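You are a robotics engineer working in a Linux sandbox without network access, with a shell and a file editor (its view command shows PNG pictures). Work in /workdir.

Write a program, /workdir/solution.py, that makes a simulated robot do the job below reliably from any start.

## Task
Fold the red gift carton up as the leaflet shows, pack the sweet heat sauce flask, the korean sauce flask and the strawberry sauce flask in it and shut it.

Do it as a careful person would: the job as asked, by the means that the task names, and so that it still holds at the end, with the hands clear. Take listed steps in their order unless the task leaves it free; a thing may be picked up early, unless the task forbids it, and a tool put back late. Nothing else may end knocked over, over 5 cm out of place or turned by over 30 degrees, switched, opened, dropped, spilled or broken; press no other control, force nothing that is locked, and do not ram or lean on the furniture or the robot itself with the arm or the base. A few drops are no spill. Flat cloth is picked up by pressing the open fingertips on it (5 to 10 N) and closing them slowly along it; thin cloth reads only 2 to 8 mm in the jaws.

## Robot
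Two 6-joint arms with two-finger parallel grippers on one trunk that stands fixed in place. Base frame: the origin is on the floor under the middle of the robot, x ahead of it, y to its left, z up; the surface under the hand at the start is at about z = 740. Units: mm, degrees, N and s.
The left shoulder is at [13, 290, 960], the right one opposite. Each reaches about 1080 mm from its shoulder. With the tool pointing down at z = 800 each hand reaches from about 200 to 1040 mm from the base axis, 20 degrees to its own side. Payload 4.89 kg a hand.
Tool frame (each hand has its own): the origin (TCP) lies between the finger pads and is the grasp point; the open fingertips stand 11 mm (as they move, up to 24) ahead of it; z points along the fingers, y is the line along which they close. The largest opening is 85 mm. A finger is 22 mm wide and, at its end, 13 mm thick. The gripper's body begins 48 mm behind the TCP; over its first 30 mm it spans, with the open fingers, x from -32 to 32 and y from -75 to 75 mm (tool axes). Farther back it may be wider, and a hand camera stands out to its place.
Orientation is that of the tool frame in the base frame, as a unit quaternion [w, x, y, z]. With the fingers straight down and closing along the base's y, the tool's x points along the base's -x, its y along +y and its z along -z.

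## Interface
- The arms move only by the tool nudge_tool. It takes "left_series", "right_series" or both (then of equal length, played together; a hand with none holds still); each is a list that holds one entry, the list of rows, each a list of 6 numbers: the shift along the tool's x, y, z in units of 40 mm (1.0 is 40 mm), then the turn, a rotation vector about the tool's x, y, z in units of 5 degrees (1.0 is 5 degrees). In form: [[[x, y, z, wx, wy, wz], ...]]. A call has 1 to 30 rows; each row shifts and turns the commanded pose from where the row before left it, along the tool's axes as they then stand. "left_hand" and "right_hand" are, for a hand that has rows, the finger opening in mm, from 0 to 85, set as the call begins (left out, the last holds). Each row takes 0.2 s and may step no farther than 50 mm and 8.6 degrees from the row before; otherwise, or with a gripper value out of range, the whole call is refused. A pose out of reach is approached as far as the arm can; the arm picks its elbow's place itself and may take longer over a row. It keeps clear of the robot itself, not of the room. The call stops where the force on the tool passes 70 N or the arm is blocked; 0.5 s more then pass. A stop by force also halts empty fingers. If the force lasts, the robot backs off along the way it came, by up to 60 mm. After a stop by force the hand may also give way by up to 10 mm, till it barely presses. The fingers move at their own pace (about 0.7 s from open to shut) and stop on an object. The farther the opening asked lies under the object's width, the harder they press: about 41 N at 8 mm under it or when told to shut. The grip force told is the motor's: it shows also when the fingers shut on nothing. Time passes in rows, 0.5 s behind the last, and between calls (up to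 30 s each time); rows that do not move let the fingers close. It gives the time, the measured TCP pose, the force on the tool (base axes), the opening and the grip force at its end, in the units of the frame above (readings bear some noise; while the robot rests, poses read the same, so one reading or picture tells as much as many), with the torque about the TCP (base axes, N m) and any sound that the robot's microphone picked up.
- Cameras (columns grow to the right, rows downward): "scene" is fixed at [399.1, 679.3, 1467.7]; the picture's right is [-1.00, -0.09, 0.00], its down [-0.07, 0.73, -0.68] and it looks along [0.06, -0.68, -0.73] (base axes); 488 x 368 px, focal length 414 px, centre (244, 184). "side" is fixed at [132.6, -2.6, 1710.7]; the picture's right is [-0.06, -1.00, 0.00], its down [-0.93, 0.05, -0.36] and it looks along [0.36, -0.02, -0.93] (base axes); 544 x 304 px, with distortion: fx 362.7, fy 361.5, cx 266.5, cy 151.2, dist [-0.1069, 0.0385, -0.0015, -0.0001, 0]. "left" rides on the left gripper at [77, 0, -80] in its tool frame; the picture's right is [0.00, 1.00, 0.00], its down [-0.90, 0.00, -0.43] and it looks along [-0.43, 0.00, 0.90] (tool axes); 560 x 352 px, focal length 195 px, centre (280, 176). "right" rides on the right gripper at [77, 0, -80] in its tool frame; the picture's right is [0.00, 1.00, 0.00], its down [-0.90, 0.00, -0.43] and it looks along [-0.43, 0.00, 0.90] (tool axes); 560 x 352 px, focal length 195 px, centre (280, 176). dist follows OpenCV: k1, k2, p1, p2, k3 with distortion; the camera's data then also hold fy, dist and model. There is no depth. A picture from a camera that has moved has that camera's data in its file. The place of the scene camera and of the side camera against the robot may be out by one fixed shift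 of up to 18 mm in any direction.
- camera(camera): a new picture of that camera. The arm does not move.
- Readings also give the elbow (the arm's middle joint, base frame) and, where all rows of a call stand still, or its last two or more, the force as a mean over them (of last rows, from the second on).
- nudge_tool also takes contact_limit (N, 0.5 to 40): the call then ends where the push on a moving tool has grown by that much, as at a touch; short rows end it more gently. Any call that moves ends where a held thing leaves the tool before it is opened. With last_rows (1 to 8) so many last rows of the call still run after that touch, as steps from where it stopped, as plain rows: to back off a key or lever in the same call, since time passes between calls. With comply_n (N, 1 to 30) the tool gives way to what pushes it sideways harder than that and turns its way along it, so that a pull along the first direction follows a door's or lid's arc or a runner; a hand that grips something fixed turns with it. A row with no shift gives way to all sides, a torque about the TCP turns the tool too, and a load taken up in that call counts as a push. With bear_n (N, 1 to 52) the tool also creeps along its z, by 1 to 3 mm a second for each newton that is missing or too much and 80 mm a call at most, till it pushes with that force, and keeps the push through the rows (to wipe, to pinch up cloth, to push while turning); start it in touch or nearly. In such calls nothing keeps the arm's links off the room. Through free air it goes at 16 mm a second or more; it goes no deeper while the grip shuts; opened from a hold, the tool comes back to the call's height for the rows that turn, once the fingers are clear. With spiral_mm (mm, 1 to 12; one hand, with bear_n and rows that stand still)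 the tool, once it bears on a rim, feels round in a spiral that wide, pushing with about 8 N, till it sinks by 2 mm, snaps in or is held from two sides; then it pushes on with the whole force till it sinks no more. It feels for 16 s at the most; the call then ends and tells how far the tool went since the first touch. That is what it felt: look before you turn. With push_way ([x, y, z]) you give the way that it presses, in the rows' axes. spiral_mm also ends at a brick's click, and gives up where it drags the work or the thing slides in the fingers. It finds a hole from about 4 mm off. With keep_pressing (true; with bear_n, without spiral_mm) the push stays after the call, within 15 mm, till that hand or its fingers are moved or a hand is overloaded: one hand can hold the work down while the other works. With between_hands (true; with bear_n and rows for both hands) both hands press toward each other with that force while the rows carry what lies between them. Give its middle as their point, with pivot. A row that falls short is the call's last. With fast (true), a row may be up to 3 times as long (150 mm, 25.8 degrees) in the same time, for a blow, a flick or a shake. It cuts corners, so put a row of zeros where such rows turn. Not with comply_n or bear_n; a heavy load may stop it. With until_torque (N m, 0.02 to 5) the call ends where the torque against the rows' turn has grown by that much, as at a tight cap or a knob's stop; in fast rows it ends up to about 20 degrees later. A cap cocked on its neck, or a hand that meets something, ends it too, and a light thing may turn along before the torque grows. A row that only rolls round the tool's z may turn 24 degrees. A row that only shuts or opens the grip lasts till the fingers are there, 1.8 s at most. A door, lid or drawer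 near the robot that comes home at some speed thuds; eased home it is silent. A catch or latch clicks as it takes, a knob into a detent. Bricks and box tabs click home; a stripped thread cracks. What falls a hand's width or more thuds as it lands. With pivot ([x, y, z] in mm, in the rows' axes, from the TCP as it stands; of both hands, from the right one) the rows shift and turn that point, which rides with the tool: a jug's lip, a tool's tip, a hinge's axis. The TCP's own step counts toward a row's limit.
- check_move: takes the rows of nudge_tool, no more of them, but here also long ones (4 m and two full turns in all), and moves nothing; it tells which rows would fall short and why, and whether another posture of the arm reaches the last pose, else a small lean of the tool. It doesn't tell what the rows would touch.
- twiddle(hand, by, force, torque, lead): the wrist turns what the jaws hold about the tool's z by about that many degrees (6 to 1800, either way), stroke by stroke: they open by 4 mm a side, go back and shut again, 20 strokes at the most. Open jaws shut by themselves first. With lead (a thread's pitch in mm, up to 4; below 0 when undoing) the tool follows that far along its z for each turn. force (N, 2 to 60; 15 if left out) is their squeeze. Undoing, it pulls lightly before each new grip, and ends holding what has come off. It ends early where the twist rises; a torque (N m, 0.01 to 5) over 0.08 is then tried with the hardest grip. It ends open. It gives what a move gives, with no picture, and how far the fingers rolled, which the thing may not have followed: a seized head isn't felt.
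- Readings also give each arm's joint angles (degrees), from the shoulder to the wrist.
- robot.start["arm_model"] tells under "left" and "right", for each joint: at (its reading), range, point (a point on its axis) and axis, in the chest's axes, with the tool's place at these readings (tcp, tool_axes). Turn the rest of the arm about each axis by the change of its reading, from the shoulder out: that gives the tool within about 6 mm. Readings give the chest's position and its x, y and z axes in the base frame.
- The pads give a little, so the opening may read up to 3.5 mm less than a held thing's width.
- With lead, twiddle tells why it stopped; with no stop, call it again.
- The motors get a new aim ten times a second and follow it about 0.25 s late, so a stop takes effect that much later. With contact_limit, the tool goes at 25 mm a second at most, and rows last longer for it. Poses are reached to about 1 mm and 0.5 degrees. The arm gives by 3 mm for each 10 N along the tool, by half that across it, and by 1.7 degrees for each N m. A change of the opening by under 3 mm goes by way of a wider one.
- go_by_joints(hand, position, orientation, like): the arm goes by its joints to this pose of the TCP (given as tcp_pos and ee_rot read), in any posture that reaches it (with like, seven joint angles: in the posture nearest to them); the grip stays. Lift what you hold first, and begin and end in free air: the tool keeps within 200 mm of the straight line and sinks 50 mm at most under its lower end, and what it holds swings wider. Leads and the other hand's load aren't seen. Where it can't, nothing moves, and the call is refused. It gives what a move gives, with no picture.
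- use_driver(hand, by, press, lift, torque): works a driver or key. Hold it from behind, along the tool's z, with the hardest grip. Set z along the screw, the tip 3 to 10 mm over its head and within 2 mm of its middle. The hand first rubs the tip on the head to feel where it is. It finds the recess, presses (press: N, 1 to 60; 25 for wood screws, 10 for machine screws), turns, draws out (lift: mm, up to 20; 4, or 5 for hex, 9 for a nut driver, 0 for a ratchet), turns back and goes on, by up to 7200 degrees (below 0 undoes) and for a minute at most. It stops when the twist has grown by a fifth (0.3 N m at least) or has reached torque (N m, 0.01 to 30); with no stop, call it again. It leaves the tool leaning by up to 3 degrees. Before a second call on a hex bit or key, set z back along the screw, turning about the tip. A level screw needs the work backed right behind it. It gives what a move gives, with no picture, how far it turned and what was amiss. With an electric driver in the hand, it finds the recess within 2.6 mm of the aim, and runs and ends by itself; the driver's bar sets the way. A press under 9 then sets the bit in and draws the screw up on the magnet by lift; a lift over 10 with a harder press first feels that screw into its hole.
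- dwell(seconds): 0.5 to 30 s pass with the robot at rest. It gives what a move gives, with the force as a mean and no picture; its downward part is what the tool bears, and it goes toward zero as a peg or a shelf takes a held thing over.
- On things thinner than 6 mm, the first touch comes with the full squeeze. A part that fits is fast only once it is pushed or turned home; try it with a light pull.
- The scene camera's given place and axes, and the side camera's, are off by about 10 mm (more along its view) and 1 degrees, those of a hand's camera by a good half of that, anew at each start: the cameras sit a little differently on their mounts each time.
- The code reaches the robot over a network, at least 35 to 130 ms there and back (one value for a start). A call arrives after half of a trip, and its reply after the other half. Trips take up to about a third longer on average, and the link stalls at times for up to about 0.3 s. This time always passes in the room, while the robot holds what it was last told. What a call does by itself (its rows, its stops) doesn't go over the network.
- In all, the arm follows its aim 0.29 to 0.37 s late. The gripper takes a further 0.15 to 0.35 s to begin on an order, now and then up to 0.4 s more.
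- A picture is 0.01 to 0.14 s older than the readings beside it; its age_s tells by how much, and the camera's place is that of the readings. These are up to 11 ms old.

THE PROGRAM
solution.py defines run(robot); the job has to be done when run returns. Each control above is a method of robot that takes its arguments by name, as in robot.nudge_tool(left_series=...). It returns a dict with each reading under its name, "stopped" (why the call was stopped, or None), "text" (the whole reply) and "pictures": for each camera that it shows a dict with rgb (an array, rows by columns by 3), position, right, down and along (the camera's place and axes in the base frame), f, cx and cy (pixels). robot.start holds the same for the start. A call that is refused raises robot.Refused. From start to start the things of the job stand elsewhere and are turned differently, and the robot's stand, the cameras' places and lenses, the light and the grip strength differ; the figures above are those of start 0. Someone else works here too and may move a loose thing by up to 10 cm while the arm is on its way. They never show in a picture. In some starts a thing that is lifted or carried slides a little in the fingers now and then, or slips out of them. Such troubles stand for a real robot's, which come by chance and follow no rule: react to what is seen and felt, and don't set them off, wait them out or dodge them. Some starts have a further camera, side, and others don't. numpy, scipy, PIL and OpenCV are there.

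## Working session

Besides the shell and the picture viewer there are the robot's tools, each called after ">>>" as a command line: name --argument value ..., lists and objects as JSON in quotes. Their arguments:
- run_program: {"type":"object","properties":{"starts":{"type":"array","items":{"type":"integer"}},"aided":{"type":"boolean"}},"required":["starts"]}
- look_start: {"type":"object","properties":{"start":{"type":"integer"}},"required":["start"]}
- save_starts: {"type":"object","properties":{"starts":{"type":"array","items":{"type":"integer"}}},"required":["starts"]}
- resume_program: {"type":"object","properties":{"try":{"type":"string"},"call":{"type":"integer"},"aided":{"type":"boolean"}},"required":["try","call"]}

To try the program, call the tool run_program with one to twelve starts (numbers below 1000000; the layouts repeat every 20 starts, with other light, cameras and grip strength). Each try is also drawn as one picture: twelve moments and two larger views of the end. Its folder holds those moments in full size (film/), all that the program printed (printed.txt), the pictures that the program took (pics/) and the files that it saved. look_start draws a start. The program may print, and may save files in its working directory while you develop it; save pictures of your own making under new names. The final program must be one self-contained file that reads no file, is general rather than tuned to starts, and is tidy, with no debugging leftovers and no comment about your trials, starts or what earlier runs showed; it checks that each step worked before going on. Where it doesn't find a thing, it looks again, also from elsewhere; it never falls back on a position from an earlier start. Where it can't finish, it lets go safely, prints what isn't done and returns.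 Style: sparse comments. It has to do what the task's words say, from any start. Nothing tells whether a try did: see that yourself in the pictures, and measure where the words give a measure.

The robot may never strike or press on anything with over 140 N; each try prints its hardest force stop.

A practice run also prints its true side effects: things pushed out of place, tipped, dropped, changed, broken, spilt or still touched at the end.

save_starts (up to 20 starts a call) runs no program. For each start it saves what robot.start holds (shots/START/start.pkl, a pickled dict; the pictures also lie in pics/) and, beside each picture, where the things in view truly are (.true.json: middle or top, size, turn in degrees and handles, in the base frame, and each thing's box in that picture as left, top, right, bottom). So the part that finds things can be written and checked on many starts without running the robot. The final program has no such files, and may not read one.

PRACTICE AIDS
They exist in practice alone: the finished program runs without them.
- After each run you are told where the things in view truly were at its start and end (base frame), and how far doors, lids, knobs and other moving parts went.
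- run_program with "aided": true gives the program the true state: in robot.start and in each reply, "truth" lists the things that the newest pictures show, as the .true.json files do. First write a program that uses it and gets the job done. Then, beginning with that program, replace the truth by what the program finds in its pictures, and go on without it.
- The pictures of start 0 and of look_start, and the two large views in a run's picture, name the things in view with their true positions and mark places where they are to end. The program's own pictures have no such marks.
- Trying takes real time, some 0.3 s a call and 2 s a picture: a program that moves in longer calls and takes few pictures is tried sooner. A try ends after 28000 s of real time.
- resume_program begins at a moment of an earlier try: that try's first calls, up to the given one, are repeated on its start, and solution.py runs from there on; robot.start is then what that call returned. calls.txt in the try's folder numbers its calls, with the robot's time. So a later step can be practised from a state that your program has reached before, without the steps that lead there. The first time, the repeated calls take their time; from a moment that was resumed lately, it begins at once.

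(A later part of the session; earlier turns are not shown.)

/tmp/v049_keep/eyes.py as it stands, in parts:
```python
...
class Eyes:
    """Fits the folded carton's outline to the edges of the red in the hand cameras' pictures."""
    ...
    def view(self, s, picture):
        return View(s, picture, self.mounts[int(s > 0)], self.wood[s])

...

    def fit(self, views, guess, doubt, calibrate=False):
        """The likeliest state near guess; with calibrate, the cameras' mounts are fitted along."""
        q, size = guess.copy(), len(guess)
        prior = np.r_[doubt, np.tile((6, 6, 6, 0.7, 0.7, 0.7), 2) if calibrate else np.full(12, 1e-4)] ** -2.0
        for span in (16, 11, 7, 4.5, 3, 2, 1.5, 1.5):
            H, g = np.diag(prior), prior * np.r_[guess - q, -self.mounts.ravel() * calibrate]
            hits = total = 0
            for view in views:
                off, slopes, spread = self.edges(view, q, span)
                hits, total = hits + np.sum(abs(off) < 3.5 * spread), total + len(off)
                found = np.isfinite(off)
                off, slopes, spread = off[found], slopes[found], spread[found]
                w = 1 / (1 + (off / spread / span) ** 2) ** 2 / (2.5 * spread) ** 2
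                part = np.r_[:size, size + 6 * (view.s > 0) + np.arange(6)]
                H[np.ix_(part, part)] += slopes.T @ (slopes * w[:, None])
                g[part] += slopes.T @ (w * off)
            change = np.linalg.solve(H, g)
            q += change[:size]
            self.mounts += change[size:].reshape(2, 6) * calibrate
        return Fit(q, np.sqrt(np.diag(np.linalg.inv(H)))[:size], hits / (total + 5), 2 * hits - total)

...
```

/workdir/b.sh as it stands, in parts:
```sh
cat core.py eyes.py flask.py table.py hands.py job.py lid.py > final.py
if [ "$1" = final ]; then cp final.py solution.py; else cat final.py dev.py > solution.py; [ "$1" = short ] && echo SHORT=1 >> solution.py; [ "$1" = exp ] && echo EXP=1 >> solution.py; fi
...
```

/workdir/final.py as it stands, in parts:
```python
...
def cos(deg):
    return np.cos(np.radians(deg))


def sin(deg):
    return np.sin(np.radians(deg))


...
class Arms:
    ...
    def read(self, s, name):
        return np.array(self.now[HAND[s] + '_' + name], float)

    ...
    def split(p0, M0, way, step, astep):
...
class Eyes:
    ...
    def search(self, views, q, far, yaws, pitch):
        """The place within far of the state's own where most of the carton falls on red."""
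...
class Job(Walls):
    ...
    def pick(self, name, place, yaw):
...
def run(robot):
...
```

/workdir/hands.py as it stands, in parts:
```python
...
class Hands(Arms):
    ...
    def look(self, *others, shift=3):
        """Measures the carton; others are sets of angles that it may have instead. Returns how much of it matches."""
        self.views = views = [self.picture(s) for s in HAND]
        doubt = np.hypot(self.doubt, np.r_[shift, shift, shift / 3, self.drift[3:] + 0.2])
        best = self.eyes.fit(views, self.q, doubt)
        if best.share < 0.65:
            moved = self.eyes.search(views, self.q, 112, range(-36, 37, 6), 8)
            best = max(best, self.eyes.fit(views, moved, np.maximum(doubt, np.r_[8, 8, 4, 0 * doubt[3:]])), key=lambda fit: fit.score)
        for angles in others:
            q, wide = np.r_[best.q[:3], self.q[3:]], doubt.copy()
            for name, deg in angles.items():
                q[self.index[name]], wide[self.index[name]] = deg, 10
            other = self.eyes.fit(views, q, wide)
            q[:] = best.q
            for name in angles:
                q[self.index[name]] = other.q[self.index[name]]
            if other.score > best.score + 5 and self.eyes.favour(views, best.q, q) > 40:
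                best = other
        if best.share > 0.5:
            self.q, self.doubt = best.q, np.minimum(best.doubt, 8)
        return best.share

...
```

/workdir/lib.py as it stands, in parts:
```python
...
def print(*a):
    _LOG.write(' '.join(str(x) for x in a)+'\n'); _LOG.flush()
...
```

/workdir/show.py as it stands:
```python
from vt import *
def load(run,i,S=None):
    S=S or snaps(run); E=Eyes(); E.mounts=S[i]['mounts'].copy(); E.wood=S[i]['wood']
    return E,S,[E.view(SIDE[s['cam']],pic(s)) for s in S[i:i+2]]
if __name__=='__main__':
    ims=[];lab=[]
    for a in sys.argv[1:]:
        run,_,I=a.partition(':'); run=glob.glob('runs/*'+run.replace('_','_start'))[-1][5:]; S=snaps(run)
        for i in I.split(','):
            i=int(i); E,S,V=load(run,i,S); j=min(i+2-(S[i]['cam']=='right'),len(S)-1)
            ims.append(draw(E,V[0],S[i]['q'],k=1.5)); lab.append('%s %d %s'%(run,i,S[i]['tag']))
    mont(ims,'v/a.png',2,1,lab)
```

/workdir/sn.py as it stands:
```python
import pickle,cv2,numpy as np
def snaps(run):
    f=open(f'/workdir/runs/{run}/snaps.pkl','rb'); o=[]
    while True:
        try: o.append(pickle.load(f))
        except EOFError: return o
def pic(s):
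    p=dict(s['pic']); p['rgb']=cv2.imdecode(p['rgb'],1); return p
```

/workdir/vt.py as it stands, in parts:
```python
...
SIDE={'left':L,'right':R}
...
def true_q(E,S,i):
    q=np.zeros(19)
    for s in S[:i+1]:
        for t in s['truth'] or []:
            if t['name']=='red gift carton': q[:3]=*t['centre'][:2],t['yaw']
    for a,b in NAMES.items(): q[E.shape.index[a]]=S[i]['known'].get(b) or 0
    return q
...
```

```bash
cd /workdir; cat vt.py; python3 show.py 053_370:94,95 053_364:56,57
```

```text
exec(open('/workdir/final.py').read())
import time,sys,pickle,json,glob
from sn import *; from mont import mont
np.set_printoptions(precision=1,suppress=True,linewidth=220)
SIDE={'left':L,'right':R}
NAMES={'front':'front wall','back':'back wall','lid':'lid','flap':'tuck flap'}
for h in SIDE:
    for a,b in {'front ear':'front ear','back ear':'back ear','wing':'lid wing','outer':'outer wall','top':'wall top','inner':'inner wall'}.items(): NAMES[h+' '+a]=h+' '+b
def true_q(E,S,i):
    q=np.zeros(19)
    for s in S[:i+1]:
        for t in s['truth'] or []:
            if t['name']=='red gift carton': q[:3]=*t['centre'][:2],t['yaw']
    for a,b in NAMES.items(): q[E.shape.index[a]]=S[i]['known'].get(b) or 0
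    return q
def draw(E,v,q,span=1.5,k=2):
    im=cv2.resize(v.picture['rgb'][:,:,::-1],None,fx=k,fy=k,interpolation=cv2.INTER_CUBIC); im=np.clip(im*1.3,0,255).astype(np.uint8)
    P,uv,c,cover=E.outline(v,*E.shape.fold(q))
    for p,z in zip(uv,c[:,2]):
        if z>12 and abs(p).max()<2000: cv2.circle(im,tuple(int(x) for x in (p*k-.5)*8),8,(255,255,0),-1,cv2.LINE_AA,3)
    return im
def calib(run,S=None):
    S=S or snaps(run); E=Eyes()
    sv=[E.view(SIDE[s['cam']],pic(s)) for s in S if s['tag']=='survey']
    t=time.time(); q=np.zeros(19); q[:2]=500,200
    q=E.search(sv,q,280,range(-180,180,6),14); t1=time.time()-t
    q=E.fit(sv,q,np.r_[20,20,6,np.full(16,.01)],True)[0]
    E.learn_wood(sv,q); i=[i for i,s in enumerate(S) if s['tag']=='survey'][0]
    print(run,'survey',q[:3],true_q(E,S,i)[:3],'%.1fs'%t1,E.mounts.ravel(),E.wood[L]*100,E.wood[R]*100)
    I=[i for i,s in enumerate(S) if s['tag']=='travel first'][:6]
    V=[E.view(SIDE[S[i]['cam']],pic(S[i])) for i in I]; tq=true_q(E,S,I[0]); t=time.time()
    q,sd,share,score=E.fit(V,tq+np.r_[3,-3,1,np.zeros(16)],np.r_[20,20,6,np.full(16,.01)],True)
    print('   calib',q[:3],tq[:3],sd[:3]*10,E.mounts.ravel(),'%.2f %d %.1fs'%(share,score,time.time()-t),[round(float(np.median(abs(E.edges(v,q,1.5)[0]))),2) for v in V])
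    return E,S,V,q
if __name__=='__main__':
    for run in sys.argv[1:]: E,S,V,q=calib(run)
    mont([draw(E,v,q) for v in V[:4]],'v/a.png',2,1)
```

View /workdir/v/a.png

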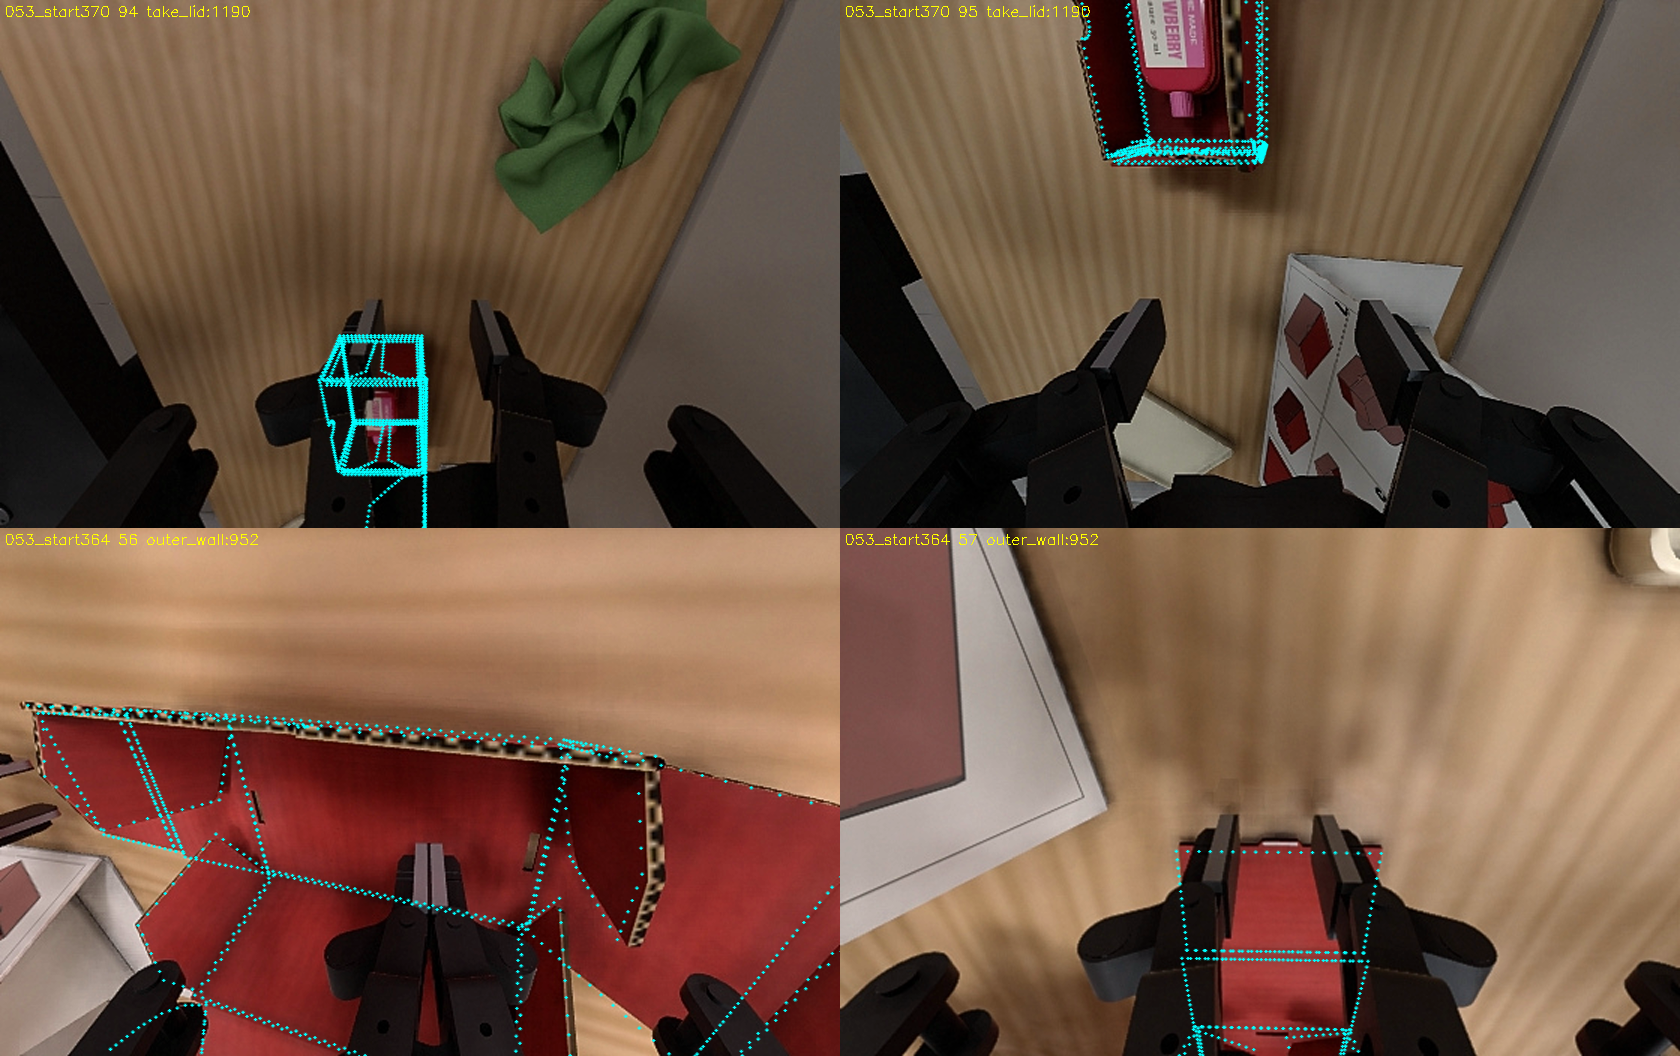

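```bash
cd /workdir; cat > ms.py <<'E'
from show import *
from multiprocessing import Pool
import inspect as _i
cv2.setNumThreads(1)
src=open('eyes.py').read().replace("def fit(self, views, guess, doubt, calibrate=False):","def fit(self, views, guess, doubt, calibrate=False, spans=None):").replace("for span in (16, 11, 7, 4.5, 3, 2, 1.5, 1.5):","for span in spans:")
exec(src)
SP=[(16,11,7,4.5,3,2,1.5,1.5),(7,4.5,3,2,1.5,1.5),(4.5,3,2,1.5,1.5),(3,2,1.5,1.5)]
def one(run):
    S=snaps(run); out=[]
    for i,s in enumerate(S[:-1]):
        tag=s['tag'].split(':')[0]
        if s['cam']!='left' or tag in('survey','calibrate','drag','inspect','close') or S[i+1]['tag']!=s['tag']: continue
        E=Eyes(); E.mounts=s['mounts'].copy(); E.wood=s['wood']; V=[E.view(SIDE[x['cam']],pic(x)) for x in S[i:i+2]]
        tq=true_q(E,S,i+1); doubt=np.hypot(s['doubt'],np.r_[3,3,1,s['drift'][3:]+.2])
        F=[E.fit(V,s['q'],doubt,spans=sp) for sp in SP]
        out.append(dict(run=run,i=i,tag=s['tag'],tq=tq,q0=s['q'],doubt=doubt,F=[tuple(f) for f in F]))
    return out
if __name__=='__main__':
    O=sum(Pool(2).map(one,[r[5:] for a in sys.argv[1:] for r in sorted(glob.glob('runs/'+a+'*'))],1),[])
    pickle.dump(O,open('/tmp/ms.pkl','wb')); print(len(O))
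E
time python3 ms.py 053 054 055
cat > ms2.py <<'E'
import pickle,numpy as np,collections
O=pickle.load(open('/tmp/ms.pkl','rb'))
def err(q,t): return np.linalg.norm((q-t)[:3]*(1,1,1.5))
def rep(name,pick):
    e=np.array([err(pick(o),o['tq']) for o in O]); a=np.array([np.abs(pick(o)-o['tq'])[3:7].max() for o in O])
    print('%-14s'%name,np.percentile(e,[50,90,99,100]).round(1),(e>4).sum(),(e>6).sum(),'ang',np.percentile(a,[50,90,99]).round(1),dict(collections.Counter(o['tag'].split(':')[0] for o,x in zip(O,e) if x>4)))
ok=lambda o,f: f[0] if f[2]>.5 else o['q0']
rep('prior',lambda o:o['q0'])
for k in range(4): rep('span%d'%k,lambda o:ok(o,o['F'][k]))
for ks in((0,1),(0,2),(0,3),(0,1,2,3)):
    rep('best%s'%str(ks),lambda o:ok(o,max((o['F'][k] for k in ks),key=lambda f:f[3])))
    for w in(1,3):
        rep('  prior w%d'%w,lambda o:ok(o,max((o['F'][k] for k in ks),key=lambda f:f[3]-w*(((f[0]-o['q0'])/o['doubt'])[:3]**2).sum())))
E
python3 ms2.py
```

```text
1110
prior          [1.4 3.4 6.1 9.3] 63 13 ang [ 2.   5.7 14.8] {'stow': 27, 'take_lid': 1, 'front_wall': 9, 'outer_wall': 7, 'wing': 3, 'inner_walls': 3, 'ear': 5, 'pinch_flap': 1, 'seat': 4, 'raise_lid': 1, 'roll': 2}
span0          [1.2 2.2 3.9 5.8] 10 0 ang [ 1.8  3.7 15.2] {'take_lid': 5, 'stow': 2, 'roll': 1, 'outer_wall': 2}
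span1          [1.2 2.2 3.6 8.4] 5 1 ang [ 1.8  3.9 15.2] {'take_lid': 3, 'stow': 1, 'roll': 1}
span2          [1.2 2.1 3.3 8.3] 4 1 ang [ 1.8  4.7 15.5] {'take_lid': 3, 'roll': 1}
span3          [1.2 2.1 3.2 8.4] 4 1 ang [ 1.8  4.8 15.6] {'take_lid': 2, 'roll': 1, 'outer_wall': 1}
best(0, 1)     [1.2 2.3 3.8 5.8] 9 0 ang [ 1.8  3.7 15.2] {'take_lid': 5, 'stow': 2, 'roll': 1, 'outer_wall': 1}
  prior w1     [1.2 2.3 3.8 5.8] 9 0 ang [ 1.8  3.7 15.2] {'take_lid': 5, 'stow': 2, 'roll': 1, 'outer_wall': 1}
  prior w3     [1.2 2.3 3.8 5.8] 9 0 ang [ 1.8  3.7 15.2] {'take_lid': 5, 'stow': 2, 'roll': 1, 'outer_wall': 1}
best(0, 2)     [1.2 2.2 3.8 5.8] 8 0 ang [ 1.8  3.7 15.5] {'take_lid': 5, 'stow': 1, 'roll': 1, 'outer_wall': 1}
  prior w1     [1.2 2.2 3.8 5.8] 8 0 ang [ 1.8  3.7 15.5] {'take_lid': 5, 'stow': 1, 'roll': 1, 'outer_wall': 1}
  prior w3     [1.2 2.2 3.8 5.8] 8 0 ang [ 1.8  3.7 15.5] {'take_lid': 5, 'stow': 1, 'roll': 1, 'outer_wall': 1}
best(0, 3)     [1.2 2.2 3.9 5.8] 9 0 ang [ 1.8  3.7 15.2] {'take_lid': 4, 'stow': 2, 'roll': 1, 'outer_wall': 2}
  prior w1     [1.2 2.2 3.9 5.8] 9 0 ang [ 1.8  3.7 15.5] {'take_lid': 4, 'stow': 2, 'roll': 1, 'outer_wall': 2}
  prior w3     [1.2 2.2 3.9 5.8] 9 0 ang [ 1.8  3.7 15.5] {'take_lid': 4, 'stow': 2, 'roll': 1, 'outer_wall': 2}
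best(0, 1, 2, 3) [1.2 2.2 3.8 5.8] 7 0 ang [ 1.8  3.7 15.2] {'take_lid': 4, 'stow': 1, 'roll': 1, 'outer_wall': 1}
  prior w1     [1.2 2.2 3.8 5.8] 7 0 ang [ 1.8  3.7 15.2] {'take_lid': 4, 'stow': 1, 'roll': 1, 'outer_wall': 1}
  prior w3     [1.2 2.2 3.7 5.8] 7 0 ang [ 1.8  3.7 15.2] {'take_lid': 4, 'stow': 1, 'roll': 1, 'outer_wall': 1}
real	1m20.270s
user	2m31.586s
sys	0m1.019s
```

```bash
cd /workdir; cat > ms3.py <<'E'
from show import *
from multiprocessing import Pool
cv2.setNumThreads(1)
def one(run):
    S=snaps(run); out=[]; rng=np.random.default_rng(int(run[-3:]))
    for i,s in enumerate(S[:-1]):
        tag=s['tag'].split(':')[0]
        if s['cam']!='left' or tag in('survey','calibrate','inspect','close') or S[i+1]['tag']!=s['tag']: continue
        E=Eyes(); E.mounts=s['mounts'].copy(); E.wood=s['wood']; V=[E.view(SIDE[x['cam']],pic(x)) for x in S[i:i+2]]
        sh=12 if tag=='drag' else 3
        tq=true_q(E,S,i+1); doubt=np.hypot(s['doubt'],np.r_[sh,sh,sh/3,s['drift'][3:]+.2])
        for fake in (0,1):
            q=s['q'].copy()
            if fake:
                if rng.random()>.2: continue
                a=rng.uniform(0,360); d=rng.uniform(15,70); q[:3]+=d*cos(a),d*sin(a),rng.uniform(-12,12)
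            b=E.fit(V,q,doubt); m=None
            if b.share<.65: m=tuple(E.fit(V,E.search(V,q,112,range(-36,37,6),8),np.maximum(doubt,np.r_[8,8,4,0*doubt[3:]])))
            if m or fake: out.append(dict(run=run,i=i,tag=tag,tq=tq,q0=q,fake=fake,b=tuple(b),m=m))
    return out
if __name__=='__main__':
    O=sum(Pool(2).map(one,[r[5:] for a in sys.argv[1:] for r in sorted(glob.glob('runs/'+a+'*'))],1),[])
    pickle.dump(O,open('/tmp/ms3.pkl','wb'))
    err=lambda q,t:np.linalg.norm((q-t)[:3]*(1,1,1.5))
    for o in O:
        if not o['fake']: print(o['run'][-3:],o['tag'],'prior %.1f'%err(o['q0'],o['tq']),*['| e %.1f share %.2f score %d'%(err(f[0],o['tq']),f[2],f[3]) for f in(o['b'],o['m'])])
    F=[o for o in O if o['fake']]
    for name,rule in (('old',lambda b,m:m[3]>b[3]),('+.1',lambda b,m:m[2]>b[2]+.1),('+.15',lambda b,m:m[2]>b[2]+.15),('+.2',lambda b,m:m[2]>b[2]+.2),('.7',lambda b,m:m[3]>b[3] and m[2]>.7)):
        e=[]
        for o in F:
            f=o['m'] if o['m'] and rule(o['b'],o['m']) else o['b']; e.append(err(f[0] if f[2]>.5 else o['q0'],o['tq']))
        e=np.array(e); print(name,len(e),(e<5).sum(),(e<10).sum())
E
time python3 ms3.py 053 054 055
```

```text
362 take_lid prior 0.7 | e 2.1 share 0.64 score 79 | e 9.7 share 0.67 score 76
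364 outer_wall prior 1.7 | e 3.0 share 0.43 score -15 | e 9.8 share 0.62 score 40
370 take_lid prior 0.9 | e 1.7 share 0.36 score -32 | e 9.5 share 0.27 score -64
379 outer_wall prior 1.8 | e 1.1 share 0.58 score 27 | e 6.1 share 0.60 score 29
383 outer_wall prior 0.7 | e 5.1 share 0.47 score -2 | e 6.6 share 0.62 score 39
408 outer_wall prior 1.3 | e 5.2 share 0.63 score 34 | e 3.6 share 0.56 score 19
old 230 186 193
+.1 230 186 193
+.15 230 186 192
+.2 230 186 192
.7 230 183 188
real	1m13.188s
user	2m18.449s
sys	0m1.713s
```

```bash
cd /workdir; python3 - <<'E'
s=open('hands.py').read()
a='''            moved = self.eyes.search(views, self.q, 112, range(-36, 37, 6), 8)
            best = max(best, self.eyes.fit(views, moved, np.maximum(doubt, np.r_[8, 8, 4, 0 * doubt[3:]])), key=lambda fit: fit.score)
'''
b='''            q = self.eyes.search(views, self.q, 112, range(-36, 37, 6), 8)
            moved = self.eyes.fit(views, q, np.maximum(doubt, np.r_[8, 8, 4, 0 * doubt[3:]]))
            if moved.share > best.share + 0.2:
                best = moved
'''
assert a in s
open('hands.py','w').write(s.replace(a,b))
E
./b.sh final; python3 mock.py 18 | tail -3; python3 -m pyflakes solution.py 2>&1 | head; grep -n '#' solution.py; awk 'length>140' solution.py | wc -l; mkdir -p old/v056; cp core.py eyes.py flask.py table.py hands.py job.py lid.py dev.py solution.py old/v056/
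```

```text
1358 solution.py
    552 shut.shut.close        arms 30 box-box@-10,-25,106
The carton is folded, packed and shut.
  end 556 s 251 calls 104 pictures
python3.13: No module named pyflakes
20:GIVE = vec(0.15, 0.15, 0.3)  # mm for each newton, along the tool's axes
397:    # The brightest spots are either glare on the glossy flask or, in strong light, the label itself.
1114:            end = 1 if cos(yaw - 225) > 0 else -1  # keeps the wrist off its stops
1122:                # The open fingers stay over the tray's rim; they go deeper once they are close to the flask.
1278:        # The lid goes first: bent forward, it is stiff enough for the flap to be folded against it.
0
```

>>> run_program --starts '[412,413,414,415,416,417,418,419,423,430,441,447]'

```text
start 412: the program ran to its end; ended at 726 s after 425 calls; force stops 0; side effects: none; picture: runs/056_start412/film.png
truly, at the start (base frame, mm): red gift carton middle [439.0, 84.0, 741.0], turned -8.0 degrees; sweet heat sauce flask middle [411.0, -204.0, 752.0], turned -175.0 degrees; red gift carton inside top [440.0, 88.0, 743.0], turned -8.0 degrees; korean sauce flask middle [413.0, -286.0, 752.0], turned 178.0 degrees; strawberry sauce flask middle [416.0, -368.0, 752.0], turned -176.0 degrees; red gift carton right outer wall middle [557.0, 67.0, 741.0], turned to 0.0 degrees (shut 90.0, open 0.0); red gift carton right back ear middle [553.0, 154.0, 741.0], turned to 0.0 degrees (shut 90.0, open 0.0); red gift carton right wall top middle [595.0, 62.0, 741.0], turned to -0.0 degrees (shut 90.0, open 0.0); gift carton leaflet middle [726.0, -213.0, 873.0], turned -89.0 degrees; red gift carton right inner wall middle [633.0, 56.0, 741.0], turned to -0.0 degrees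 (shut 90.0, open 0.0); red gift carton right front ear middle [529.0, -15.0, 741.0], turned to -0.0 degrees (shut 90.0, open 0.0); red gift carton back wall middle [451.0, 170.0, 741.0], turned to -0.0 degrees (shut 90.0, open 0.0); cream flask tray middle [416.0, -286.0, 747.0], turned -178.0 degrees; red gift carton right lid wing middle [560.0, 240.0, 741.0], turned to 0.0 degrees (shut 90.0, open 0.0); red gift carton front wall middle [427.0, -2.0, 741.0], turned to -0.0 degrees (shut 90.0, open 0.0); red gift carton lid middle [463.0, 254.0, 741.0], turned to -0.0 degrees (shut 90.0, open 0.0)
truly, at the end (base frame, mm): red gift carton middle [532.0, 233.0, 741.0], turned -88.0 degrees; sweet heat sauce flask middle [532.0, 231.0, 751.0], turned -88.0 degrees; red gift carton inside top [536.0, 234.0, 743.0], turned -88.0 degrees; korean sauce flask middle [528.0, 229.0, 768.0], turned -88.0 degrees; strawberry sauce flask middle [531.0, 229.0, 785.0], turned -88.0 degrees; red gift carton left wall top middle [529.0, 314.0, 812.0], turned to 90.7 degrees (shut 90.0, open 0.0); red gift carton right wall top middle [536.0, 153.0, 812.0], turned to 92.3 degrees (shut 90.0, open 0.0); red gift carton right outer wall middle [536.0, 150.0, 777.0], turned to 89.6 degrees (shut 90.0, open 0.0); red gift carton right lid wing middle [538.0, 163.0, 784.0], turned to 93.2 degrees (shut 90.0, open 0.0); red gift carton left outer wall middle [529.0, 317.0, 777.0], turned to 89.6 degrees (shut 90.0, open 0.0); red gift carton left lid wing middle [532.0, 304.0, 784.0], turned to 94.3 degrees (shut 90.0, open 0.0); red gift carton right front ear middle [505.0, 152.0, 777.0], turned to 89.4 degrees (shut 90.0, open 0.0); red gift carton left front ear middle [498.0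, 312.0, 777.0], turned to 89.4 degrees (shut 90.0, open 0.0); red gift carton left inner wall middle [529.0, 310.0, 778.0], turned to 88.8 degrees (shut 90.0, open 0.0); red gift carton right inner wall middle [536.0, 157.0, 778.0], turned to 87.2 degrees (shut 90.0, open 0.0); red gift carton right back ear middle [564.0, 155.0, 775.0], turned to 89.5 degrees (shut 90.0, open 0.0)
truly, parts that move: red gift carton right outer wall turns from 90 (shut) to 0 (open) degrees: 0 at the start, -3.2 to 93.3 on the way, 89.6 at the end; red gift carton right back ear turns from 90 (shut) to 0 (open) degrees: 0 at the start, -78.8 to 146.4 on the way, 89.5 at the end; red gift carton right wall top turns from 90 (shut) to 0 (open) degrees: -0 at the start, -0 to 94.9 on the way, 92.3 at the end; red gift carton right inner wall turns from 90 (shut) to 0 (open) degrees: -0 at the start, -0.1 to 135.2 on the way, 87.2 at the end; red gift carton right front ear turns from 90 (shut) to 0 (open) degrees: -0 at the start, -78.8 to 145.9 on the way, 89.4 at the end; red gift carton back wall turns from 90 (shut) to 0 (open) degrees: -0 at the start, -0.1 to 166 on the way, 91.1 at the end; red gift carton right lid wing turns from 90 (shut) to 0 (open) degrees: 0 at the start, 0 to 164.1 on the way, 93.2 at the end; red gift carton front wall turns from 90 (shut) to 0 (open) degrees: -0 at the start, -0 to 166 on the way, 86 at the end
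The carton is folded, packed and shut.

start 413: the program ran to its end; ended at 749 s after 442 calls; force stops 0; side effects: none; picture: runs/056_start413/film.png
truly, at the start (base frame, mm): red gift carton middle [514.0, 301.0, 741.0], turned 8.0 degrees; sweet heat sauce flask middle [552.0, -7.0, 752.0], turned 78.0 degrees; red gift carton inside top [514.0, 305.0, 743.0], turned 8.0 degrees; korean sauce flask middle [473.0, 14.0, 752.0], turned 71.0 degrees; strawberry sauce flask middle [393.0, 36.0, 752.0], turned 77.0 degrees; gift carton leaflet middle [752.0, -62.0, 873.0], turned -95.0 degrees; red gift carton back wall middle [502.0, 387.0, 741.0], turned to -0.0 degrees (shut 90.0, open 0.0); red gift carton left back ear middle [401.0, 372.0, 741.0], turned to 0.0 degrees (shut 90.0, open 0.0); red gift carton lid middle [491.0, 472.0, 741.0], turned to -0.0 degrees (shut 90.0, open 0.0); red gift carton right back ear middle [604.0, 399.0, 741.0], turned to 0.0 degrees (shut 90.0, open 0.0); red gift carton left outer wall middle [396.0, 285.0, 741.0], turned to 0.0 degrees (shut 90.0, open 0.0); red gift carton right outer wall middle [632.0, 317.0, 741.0], turned to 0.0 degrees (shut 90.0, open 0.0); red gift carton left lid wing middle [394.0, 458.0, 741.0], turned to 0.0 degrees (shut 90.0, open 0.0); red gift carton front wall middle [526.0, 215.0, 741.0], turned to -0.0 degrees (shut 90.0, open 0.0); red gift carton right lid wing middle [588.0, 484.0, 741.0], turned to 0.0 degrees (shut 90.0, open 0.0); cream flask tray middle [472.0, 12.0, 747.0], turned 75.0 degrees
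truly, at the end (base frame, mm): red gift carton middle [547.0, 239.0, 741.0], turned -88.0 degrees; sweet heat sauce flask middle [542.0, 237.0, 751.0], turned 92.0 degrees; red gift carton inside top [551.0, 239.0, 743.0], turned -88.0 degrees; korean sauce flask middle [541.0, 237.0, 768.0], turned 95.0 degrees; strawberry sauce flask middle [545.0, 236.0, 785.0], turned 92.0 degrees; red gift carton left wall top middle [544.0, 319.0, 813.0], turned to 88.0 degrees (shut 90.0, open 0.0); red gift carton right wall top middle [550.0, 159.0, 812.0], turned to 90.7 degrees (shut 90.0, open 0.0); red gift carton left outer wall middle [543.0, 322.0, 777.0], turned to 89.6 degrees (shut 90.0, open 0.0); red gift carton left lid wing middle [546.0, 309.0, 784.0], turned to 94.2 degrees (shut 90.0, open 0.0); red gift carton right outer wall middle [550.0, 155.0, 777.0], turned to 89.6 degrees (shut 90.0, open 0.0); red gift carton right lid wing middle [551.0, 169.0, 784.0], turned to 94.4 degrees (shut 90.0, open 0.0); red gift carton left front ear middle [512.0, 318.0, 777.0], turned to 89.4 degrees (shut 90.0, open 0.0); red gift carton left inner wall middle [544.0, 315.0, 778.0], turned to 91.4 degrees (shut 90.0, open 0.0); red gift carton right front ear middle [518.0, 158.0, 777.0], turned to 89.4 degrees (shut 90.0, open 0.0); red gift carton right inner wall middle [549.0, 163.0, 778.0], turned to 88.8 degrees (shut 90.0, open 0.0); red gift carton left back ear middle [572.0, 320.0, 775.0], turned to 89.5 degrees (shut 90.0, open 0.0)
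truly, parts that move: red gift carton back wall turns from 90 (shut) to 0 (open) degrees: -0 at the start, -0.1 to 165.9 on the way, 91.1 at the end; red gift carton left back ear turns from 90 (shut) to 0 (open) degrees: 0 at the start, -78.8 to 150.3 on the way, 89.5 at the end; red gift carton lid turns from 90 (shut) to 0 (open) degrees: -0 at the start, -87.5 to 91.6 on the way, 91.5 at the end; red gift carton right back ear turns from 90 (shut) to 0 (open) degrees: 0 at the start, -78.8 to 146 on the way, 89.5 at the end; red gift carton left outer wall turns from 90 (shut) to 0 (open) degrees: 0 at the start, -0.2 to 90.4 on the way, 89.6 at the end; red gift carton right outer wall turns from 90 (shut) to 0 (open) degrees: 0 at the start, -2.7 to 93.3 on the way, 89.6 at the end; red gift carton left lid wing turns from 90 (shut) to 0 (open) degrees: 0 at the start, 0 to 166.2 on the way, 94.2 at the end; red gift carton front wall turns from 90 (shut) to 0 (open) degrees: -0 at the start, -0 to 166.2 on the way, 85.2 at the end
The carton is folded, packed and shut.

start 414: the program ran to its end; ended at 771 s after 469 calls; force stops 0; side effects: none; picture: runs/056_start414/film.png
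truly, at the start (base frame, mm): red gift carton middle [530.0, 227.0, 741.0], turned 15.0 degrees; sweet heat sauce flask middle [432.0, -52.0, 752.0], turned -113.0 degrees; red gift carton inside top [529.0, 231.0, 743.0], turned 15.0 degrees; korean sauce flask middle [505.0, -88.0, 752.0], turned -120.0 degrees; strawberry sauce flask middle [579.0, -124.0, 752.0], turned -114.0 degrees; red gift carton right back ear middle [607.0, 336.0, 741.0], turned to 0.0 degrees (shut 90.0, open 0.0); red gift carton right lid wing middle [580.0, 418.0, 741.0], turned to 0.0 degrees (shut 90.0, open 0.0); red gift carton right inner wall middle [719.0, 278.0, 741.0], turned to -0.0 degrees (shut 90.0, open 0.0); red gift carton right wall top middle [683.0, 268.0, 741.0], turned to -0.0 degrees (shut 90.0, open 0.0); red gift carton right outer wall middle [645.0, 258.0, 741.0], turned to 0.0 degrees (shut 90.0, open 0.0); red gift carton back wall middle [508.0, 311.0, 741.0], turned to -0.0 degrees (shut 90.0, open 0.0); cream flask tray middle [507.0, -85.0, 747.0], turned -116.0 degrees; red gift carton lid middle [485.0, 393.0, 741.0], turned to -0.0 degrees (shut 90.0, open 0.0); gift carton leaflet middle [785.0, -70.0, 873.0], turned -90.0 degrees; red gift carton right front ear middle [651.0, 171.0, 741.0], turned to -0.0 degrees (shut 90.0, open 0.0); red gift carton tuck flap middle [464.0, 472.0, 741.0], turned to -0.0 degrees (shut 90.0, open 0.0)
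truly, at the end (base frame, mm): red gift carton middle [537.0, 235.0, 741.0], turned -87.0 degrees; sweet heat sauce flask middle [534.0, 233.0, 751.0], turned -88.0 degrees; red gift carton inside top [541.0, 235.0, 743.0], turned -87.0 degrees; korean sauce flask middle [531.0, 230.0, 768.0], turned -89.0 degrees; strawberry sauce flask middle [536.0, 232.0, 785.0], turned -87.0 degrees; red gift carton left wall top middle [533.0, 315.0, 813.0], turned to 90.1 degrees (shut 90.0, open 0.0); red gift carton right wall top middle [541.0, 155.0, 813.0], turned to 90.3 degrees (shut 90.0, open 0.0); red gift carton right outer wall middle [541.0, 152.0, 777.0], turned to 89.6 degrees (shut 90.0, open 0.0); red gift carton left outer wall middle [533.0, 319.0, 777.0], turned to 89.6 degrees (shut 90.0, open 0.0); red gift carton left lid wing middle [536.0, 305.0, 784.0], turned to 94.3 degrees (shut 90.0, open 0.0); red gift carton right lid wing middle [543.0, 166.0, 784.0], turned to 94.6 degrees (shut 90.0, open 0.0); red gift carton left front ear middle [501.0, 314.0, 777.0], turned to 89.4 degrees (shut 90.0, open 0.0); red gift carton right front ear middle [509.0, 154.0, 777.0], turned to 89.4 degrees (shut 90.0, open 0.0); red gift carton left inner wall middle [533.0, 312.0, 778.0], turned to 89.3 degrees (shut 90.0, open 0.0); red gift carton right inner wall middle [541.0, 159.0, 778.0], turned to 89.1 degrees (shut 90.0, open 0.0); red gift carton right back ear middle [569.0, 157.0, 775.0], turned to 89.5 degrees (shut 90.0, open 0.0)
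truly, parts that move: red gift carton right back ear turns from 90 (shut) to 0 (open) degrees: 0 at the start, -78.8 to 143.8 on the way, 89.5 at the end; red gift carton right lid wing turns from 90 (shut) to 0 (open) degrees: 0 at the start, 0 to 167 on the way, 94.6 at the end; red gift carton right inner wall turns from 90 (shut) to 0 (open) degrees: -0 at the start, -0.1 to 136.4 on the way, 89.1 at the end; red gift carton right wall top turns from 90 (shut) to 0 (open) degrees: -0 at the start, -0 to 92.4 on the way, 90.3 at the end; red gift carton right outer wall turns from 90 (shut) to 0 (open) degrees: 0 at the start, -1.6 to 92.7 on the way, 89.6 at the end; red gift carton back wall turns from 90 (shut) to 0 (open) degrees: -0 at the start, -0.1 to 165.9 on the way, 84.2 at the end; red gift carton lid turns from 90 (shut) to 0 (open) degrees: -0 at the start, -87.7 to 91.6 on the way, 91.5 at the end; red gift carton right front ear turns from 90 (shut) to 0 (open) degrees: -0 at the start, -78.7 to 147.1 on the way, 89.4 at the end
The carton is folded, packed and shut.

start 415: the program ran to its end; ended at 715 s after 408 calls; force stops 0; side effects: none; picture: runs/056_start415/film.png
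truly, at the start (base frame, mm): red gift carton middle [432.0, 209.0, 741.0], turned -79.0 degrees; sweet heat sauce flask middle [573.0, -113.0, 752.0], turned 175.0 degrees; red gift carton inside top [436.0, 210.0, 743.0], turned -79.0 degrees; korean sauce flask middle [561.0, -194.0, 752.0], turned 168.0 degrees; strawberry sauce flask middle [549.0, -275.0, 752.0], turned 174.0 degrees; gift carton leaflet middle [785.0, -220.0, 873.0], turned -90.0 degrees; cream flask tray middle [564.0, -195.0, 747.0], turned 172.0 degrees; red gift carton tuck flap middle [682.0, 257.0, 741.0], turned to -0.0 degrees (shut 90.0, open 0.0); red gift carton left lid wing middle [583.0, 337.0, 741.0], turned to 0.0 degrees (shut 90.0, open 0.0); red gift carton lid middle [602.0, 241.0, 741.0], turned to -0.0 degrees (shut 90.0, open 0.0); green napkin middle [764.0, 541.0, 755.0]; red gift carton left back ear middle [497.0, 326.0, 741.0], turned to 0.0 degrees (shut 90.0, open 0.0); red gift carton back wall middle [518.0, 225.0, 741.0], turned to -0.0 degrees (shut 90.0, open 0.0); red gift carton right lid wing middle [619.0, 145.0, 741.0], turned to 0.0 degrees (shut 90.0, open 0.0); red gift carton right inner wall middle [469.0, 17.0, 741.0], turned to -0.0 degrees (shut 90.0, open 0.0); red gift carton right back ear middle [536.0, 124.0, 741.0], turned to 0.0 degrees (shut 90.0, open 0.0)
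truly, at the end (base frame, mm): red gift carton middle [528.0, 238.0, 741.0], turned -89.0 degrees; sweet heat sauce flask middle [524.0, 232.0, 751.0], turned -89.0 degrees; red gift carton inside top [532.0, 238.0, 743.0], turned -89.0 degrees; korean sauce flask middle [522.0, 231.0, 768.0], turned -90.0 degrees; strawberry sauce flask middle [526.0, 234.0, 785.0], turned -88.0 degrees; red gift carton left wall top middle [526.0, 318.0, 812.0], turned to 91.5 degrees (shut 90.0, open 0.0); red gift carton right wall top middle [529.0, 158.0, 812.0], turned to 92.4 degrees (shut 90.0, open 0.0); red gift carton left outer wall middle [526.0, 321.0, 777.0], turned to 89.6 degrees (shut 90.0, open 0.0); red gift carton left lid wing middle [529.0, 307.0, 784.0], turned to 95.5 degrees (shut 90.0, open 0.0); red gift carton right outer wall middle [529.0, 154.0, 777.0], turned to 89.6 degrees (shut 90.0, open 0.0); red gift carton right lid wing middle [531.0, 168.0, 784.0], turned to 95.4 degrees (shut 90.0, open 0.0); red gift carton right front ear middle [498.0, 157.0, 777.0], turned to 89.4 degrees (shut 90.0, open 0.0); red gift carton left inner wall middle [526.0, 314.0, 778.0], turned to 87.9 degrees (shut 90.0, open 0.0); red gift carton left front ear middle [495.0, 317.0, 777.0], turned to 89.4 degrees (shut 90.0, open 0.0); red gift carton right inner wall middle [529.0, 161.0, 778.0], turned to 87.0 degrees (shut 90.0, open 0.0); red gift carton left back ear middle [554.0, 319.0, 775.0], turned to 89.5 degrees (shut 90.0, open 0.0)
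truly, parts that move: red gift carton tuck flap turns from 90 (shut) to 0 (open) degrees: -0 at the start, -17.1 to 113.6 on the way, 88 at the end; red gift carton left lid wing turns from 90 (shut) to 0 (open) degrees: 0 at the start, 0 to 168.2 on the way, 95.5 at the end; red gift carton lid turns from 90 (shut) to 0 (open) degrees: -0 at the start, -86.1 to 91.6 on the way, 91.5 at the end; red gift carton left back ear turns from 90 (shut) to 0 (open) degrees: 0 at the start, -78.8 to 146.9 on the way, 89.5 at the end; red gift carton back wall turns from 90 (shut) to 0 (open) degrees: -0 at the start, -0 to 166 on the way, 84.5 at the end; red gift carton right lid wing turns from 90 (shut) to 0 (open) degrees: 0 at the start, 0 to 167.9 on the way, 95.4 at the end; red gift carton right inner wall turns from 90 (shut) to 0 (open) degrees: -0 at the start, -0 to 134.6 on the way, 87 at the end; red gift carton right back ear turns from 90 (shut) to 0 (open) degrees: 0 at the start, -78.8 to 147.6 on the way, 89.5 at the end
The carton is folded, packed and shut.

start 416: the program ran to its end; ended at 745 s after 427 calls; force stops 0; side effects: none; picture: runs/056_start416/film.png
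truly, at the start (base frame, mm): red gift carton middle [417.0, 197.0, 741.0], turned -96.0 degrees; sweet heat sauce flask middle [518.0, -120.0, 752.0], turned 124.0 degrees; red gift carton inside top [421.0, 196.0, 743.0], turned -96.0 degrees; korean sauce flask middle [448.0, -162.0, 752.0], turned 117.0 degrees; strawberry sauce flask middle [377.0, -205.0, 752.0], turned 123.0 degrees; gift carton leaflet middle [727.0, -109.0, 873.0], turned -92.0 degrees; red gift carton left lid wing middle [598.0, 277.0, 741.0], turned to 0.0 degrees (shut 90.0, open 0.0); red gift carton lid middle [589.0, 179.0, 741.0], turned to -0.0 degrees (shut 90.0, open 0.0); red gift carton tuck flap middle [670.0, 171.0, 741.0], turned to -0.0 degrees (shut 90.0, open 0.0); red gift carton back wall middle [504.0, 188.0, 741.0], turned to -0.0 degrees (shut 90.0, open 0.0); red gift carton left back ear middle [513.0, 290.0, 741.0], turned to 0.0 degrees (shut 90.0, open 0.0); red gift carton right lid wing middle [578.0, 82.0, 741.0], turned to 0.0 degrees (shut 90.0, open 0.0); red gift carton right back ear middle [492.0, 86.0, 741.0], turned to 0.0 degrees (shut 90.0, open 0.0); cream flask tray middle [449.0, -165.0, 747.0], turned 121.0 degrees; red gift carton left outer wall middle [429.0, 315.0, 741.0], turned to 0.0 degrees (shut 90.0, open 0.0); red gift carton left wall top middle [433.0, 354.0, 741.0], turned to -0.0 degrees (shut 90.0, open 0.0)
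truly, at the end (base frame, mm): red gift carton middle [536.0, 233.0, 741.0], turned -85.0 degrees; sweet heat sauce flask middle [536.0, 229.0, 751.0], turned 94.0 degrees; red gift carton inside top [540.0, 233.0, 743.0], turned -85.0 degrees; korean sauce flask middle [532.0, 230.0, 768.0], turned 96.0 degrees; strawberry sauce flask middle [537.0, 233.0, 785.0], turned 94.0 degrees; red gift carton left wall top middle [530.0, 313.0, 812.0], turned to 91.5 degrees (shut 90.0, open 0.0); red gift carton right wall top middle [542.0, 153.0, 812.0], turned to 92.2 degrees (shut 90.0, open 0.0); red gift carton left outer wall middle [529.0, 316.0, 777.0], turned to 89.6 degrees (shut 90.0, open 0.0); red gift carton left lid wing middle [533.0, 303.0, 784.0], turned to 94.9 degrees (shut 90.0, open 0.0); red gift carton right outer wall middle [543.0, 150.0, 777.0], turned to 89.6 degrees (shut 90.0, open 0.0); red gift carton right lid wing middle [544.0, 164.0, 784.0], turned to 95.9 degrees (shut 90.0, open 0.0); red gift carton left inner wall middle [530.0, 309.0, 778.0], turned to 87.9 degrees (shut 90.0, open 0.0); red gift carton right front ear middle [512.0, 150.0, 777.0], turned to 89.4 degrees (shut 90.0, open 0.0); red gift carton left front ear middle [499.0, 310.0, 777.0], turned to 89.4 degrees (shut 90.0, open 0.0); red gift carton right inner wall middle [542.0, 157.0, 778.0], turned to 87.2 degrees (shut 90.0, open 0.0); red gift carton left back ear middle [557.0, 315.0, 775.0], turned to 89.5 degrees (shut 90.0, open 0.0)
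truly, parts that move: red gift carton left lid wing turns from 90 (shut) to 0 (open) degrees: 0 at the start, 0 to 167 on the way, 94.9 at the end; red gift carton lid turns from 90 (shut) to 0 (open) degrees: -0 at the start, -86.7 to 91.6 on the way, 91.5 at the end; red gift carton tuck flap turns from 90 (shut) to 0 (open) degrees: -0 at the start, -16.9 to 113.4 on the way, 88 at the end; red gift carton back wall turns from 90 (shut) to 0 (open) degrees: -0 at the start, -0 to 166 on the way, 91.1 at the end; red gift carton left back ear turns from 90 (shut) to 0 (open) degrees: 0 at the start, -78.7 to 148.3 on the way, 89.5 at the end; red gift carton right lid wing turns from 90 (shut) to 0 (open) degrees: 0 at the start, 0 to 169 on the way, 95.9 at the end; red gift carton right back ear turns from 90 (shut) to 0 (open) degrees: 0 at the start, -78.7 to 148.2 on the way, 89.5 at the end; red gift carton left outer wall turns from 90 (shut) to 0 (open) degrees: 0 at the start, -0.2 to 90.4 on the way, 89.6 at the end
The carton is folded, packed and shut.

start 417: the program ran to its end; ended at 722 s after 423 calls; force stops 1, the hardest at 70 N; side effects: none; picture: runs/056_start417/film.png
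truly, at the start (base frame, mm): red gift carton middle [507.0, 86.0, 741.0], turned -47.0 degrees; sweet heat sauce flask middle [526.0, -189.0, 752.0], turned -136.0 degrees; red gift carton inside top [510.0, 89.0, 743.0], turned -47.0 degrees; korean sauce flask middle [580.0, -251.0, 752.0], turned -143.0 degrees; strawberry sauce flask middle [633.0, -313.0, 752.0], turned -137.0 degrees; red gift carton back wall middle [571.0, 145.0, 741.0], turned to -0.0 degrees (shut 90.0, open 0.0); red gift carton left back ear middle [500.0, 220.0, 741.0], turned to 0.0 degrees (shut 90.0, open 0.0); red gift carton left lid wing middle [566.0, 275.0, 741.0], turned to 0.0 degrees (shut 90.0, open 0.0); red gift carton lid middle [633.0, 203.0, 741.0], turned to -0.0 degrees (shut 90.0, open 0.0); red gift carton left outer wall middle [426.0, 173.0, 741.0], turned to 0.0 degrees (shut 90.0, open 0.0); red gift carton left wall top middle [399.0, 202.0, 741.0], turned to -0.0 degrees (shut 90.0, open 0.0); cream flask tray middle [582.0, -249.0, 747.0], turned -139.0 degrees; red gift carton right back ear middle [639.0, 69.0, 741.0], turned to 0.0 degrees (shut 90.0, open 0.0); red gift carton left inner wall middle [374.0, 230.0, 741.0], turned to -0.0 degrees (shut 90.0, open 0.0); red gift carton left front ear middle [374.0, 103.0, 741.0], turned to -0.0 degrees (shut 90.0, open 0.0); red gift carton right lid wing middle [699.0, 131.0, 741.0], turned to 0.0 degrees (shut 90.0, open 0.0)
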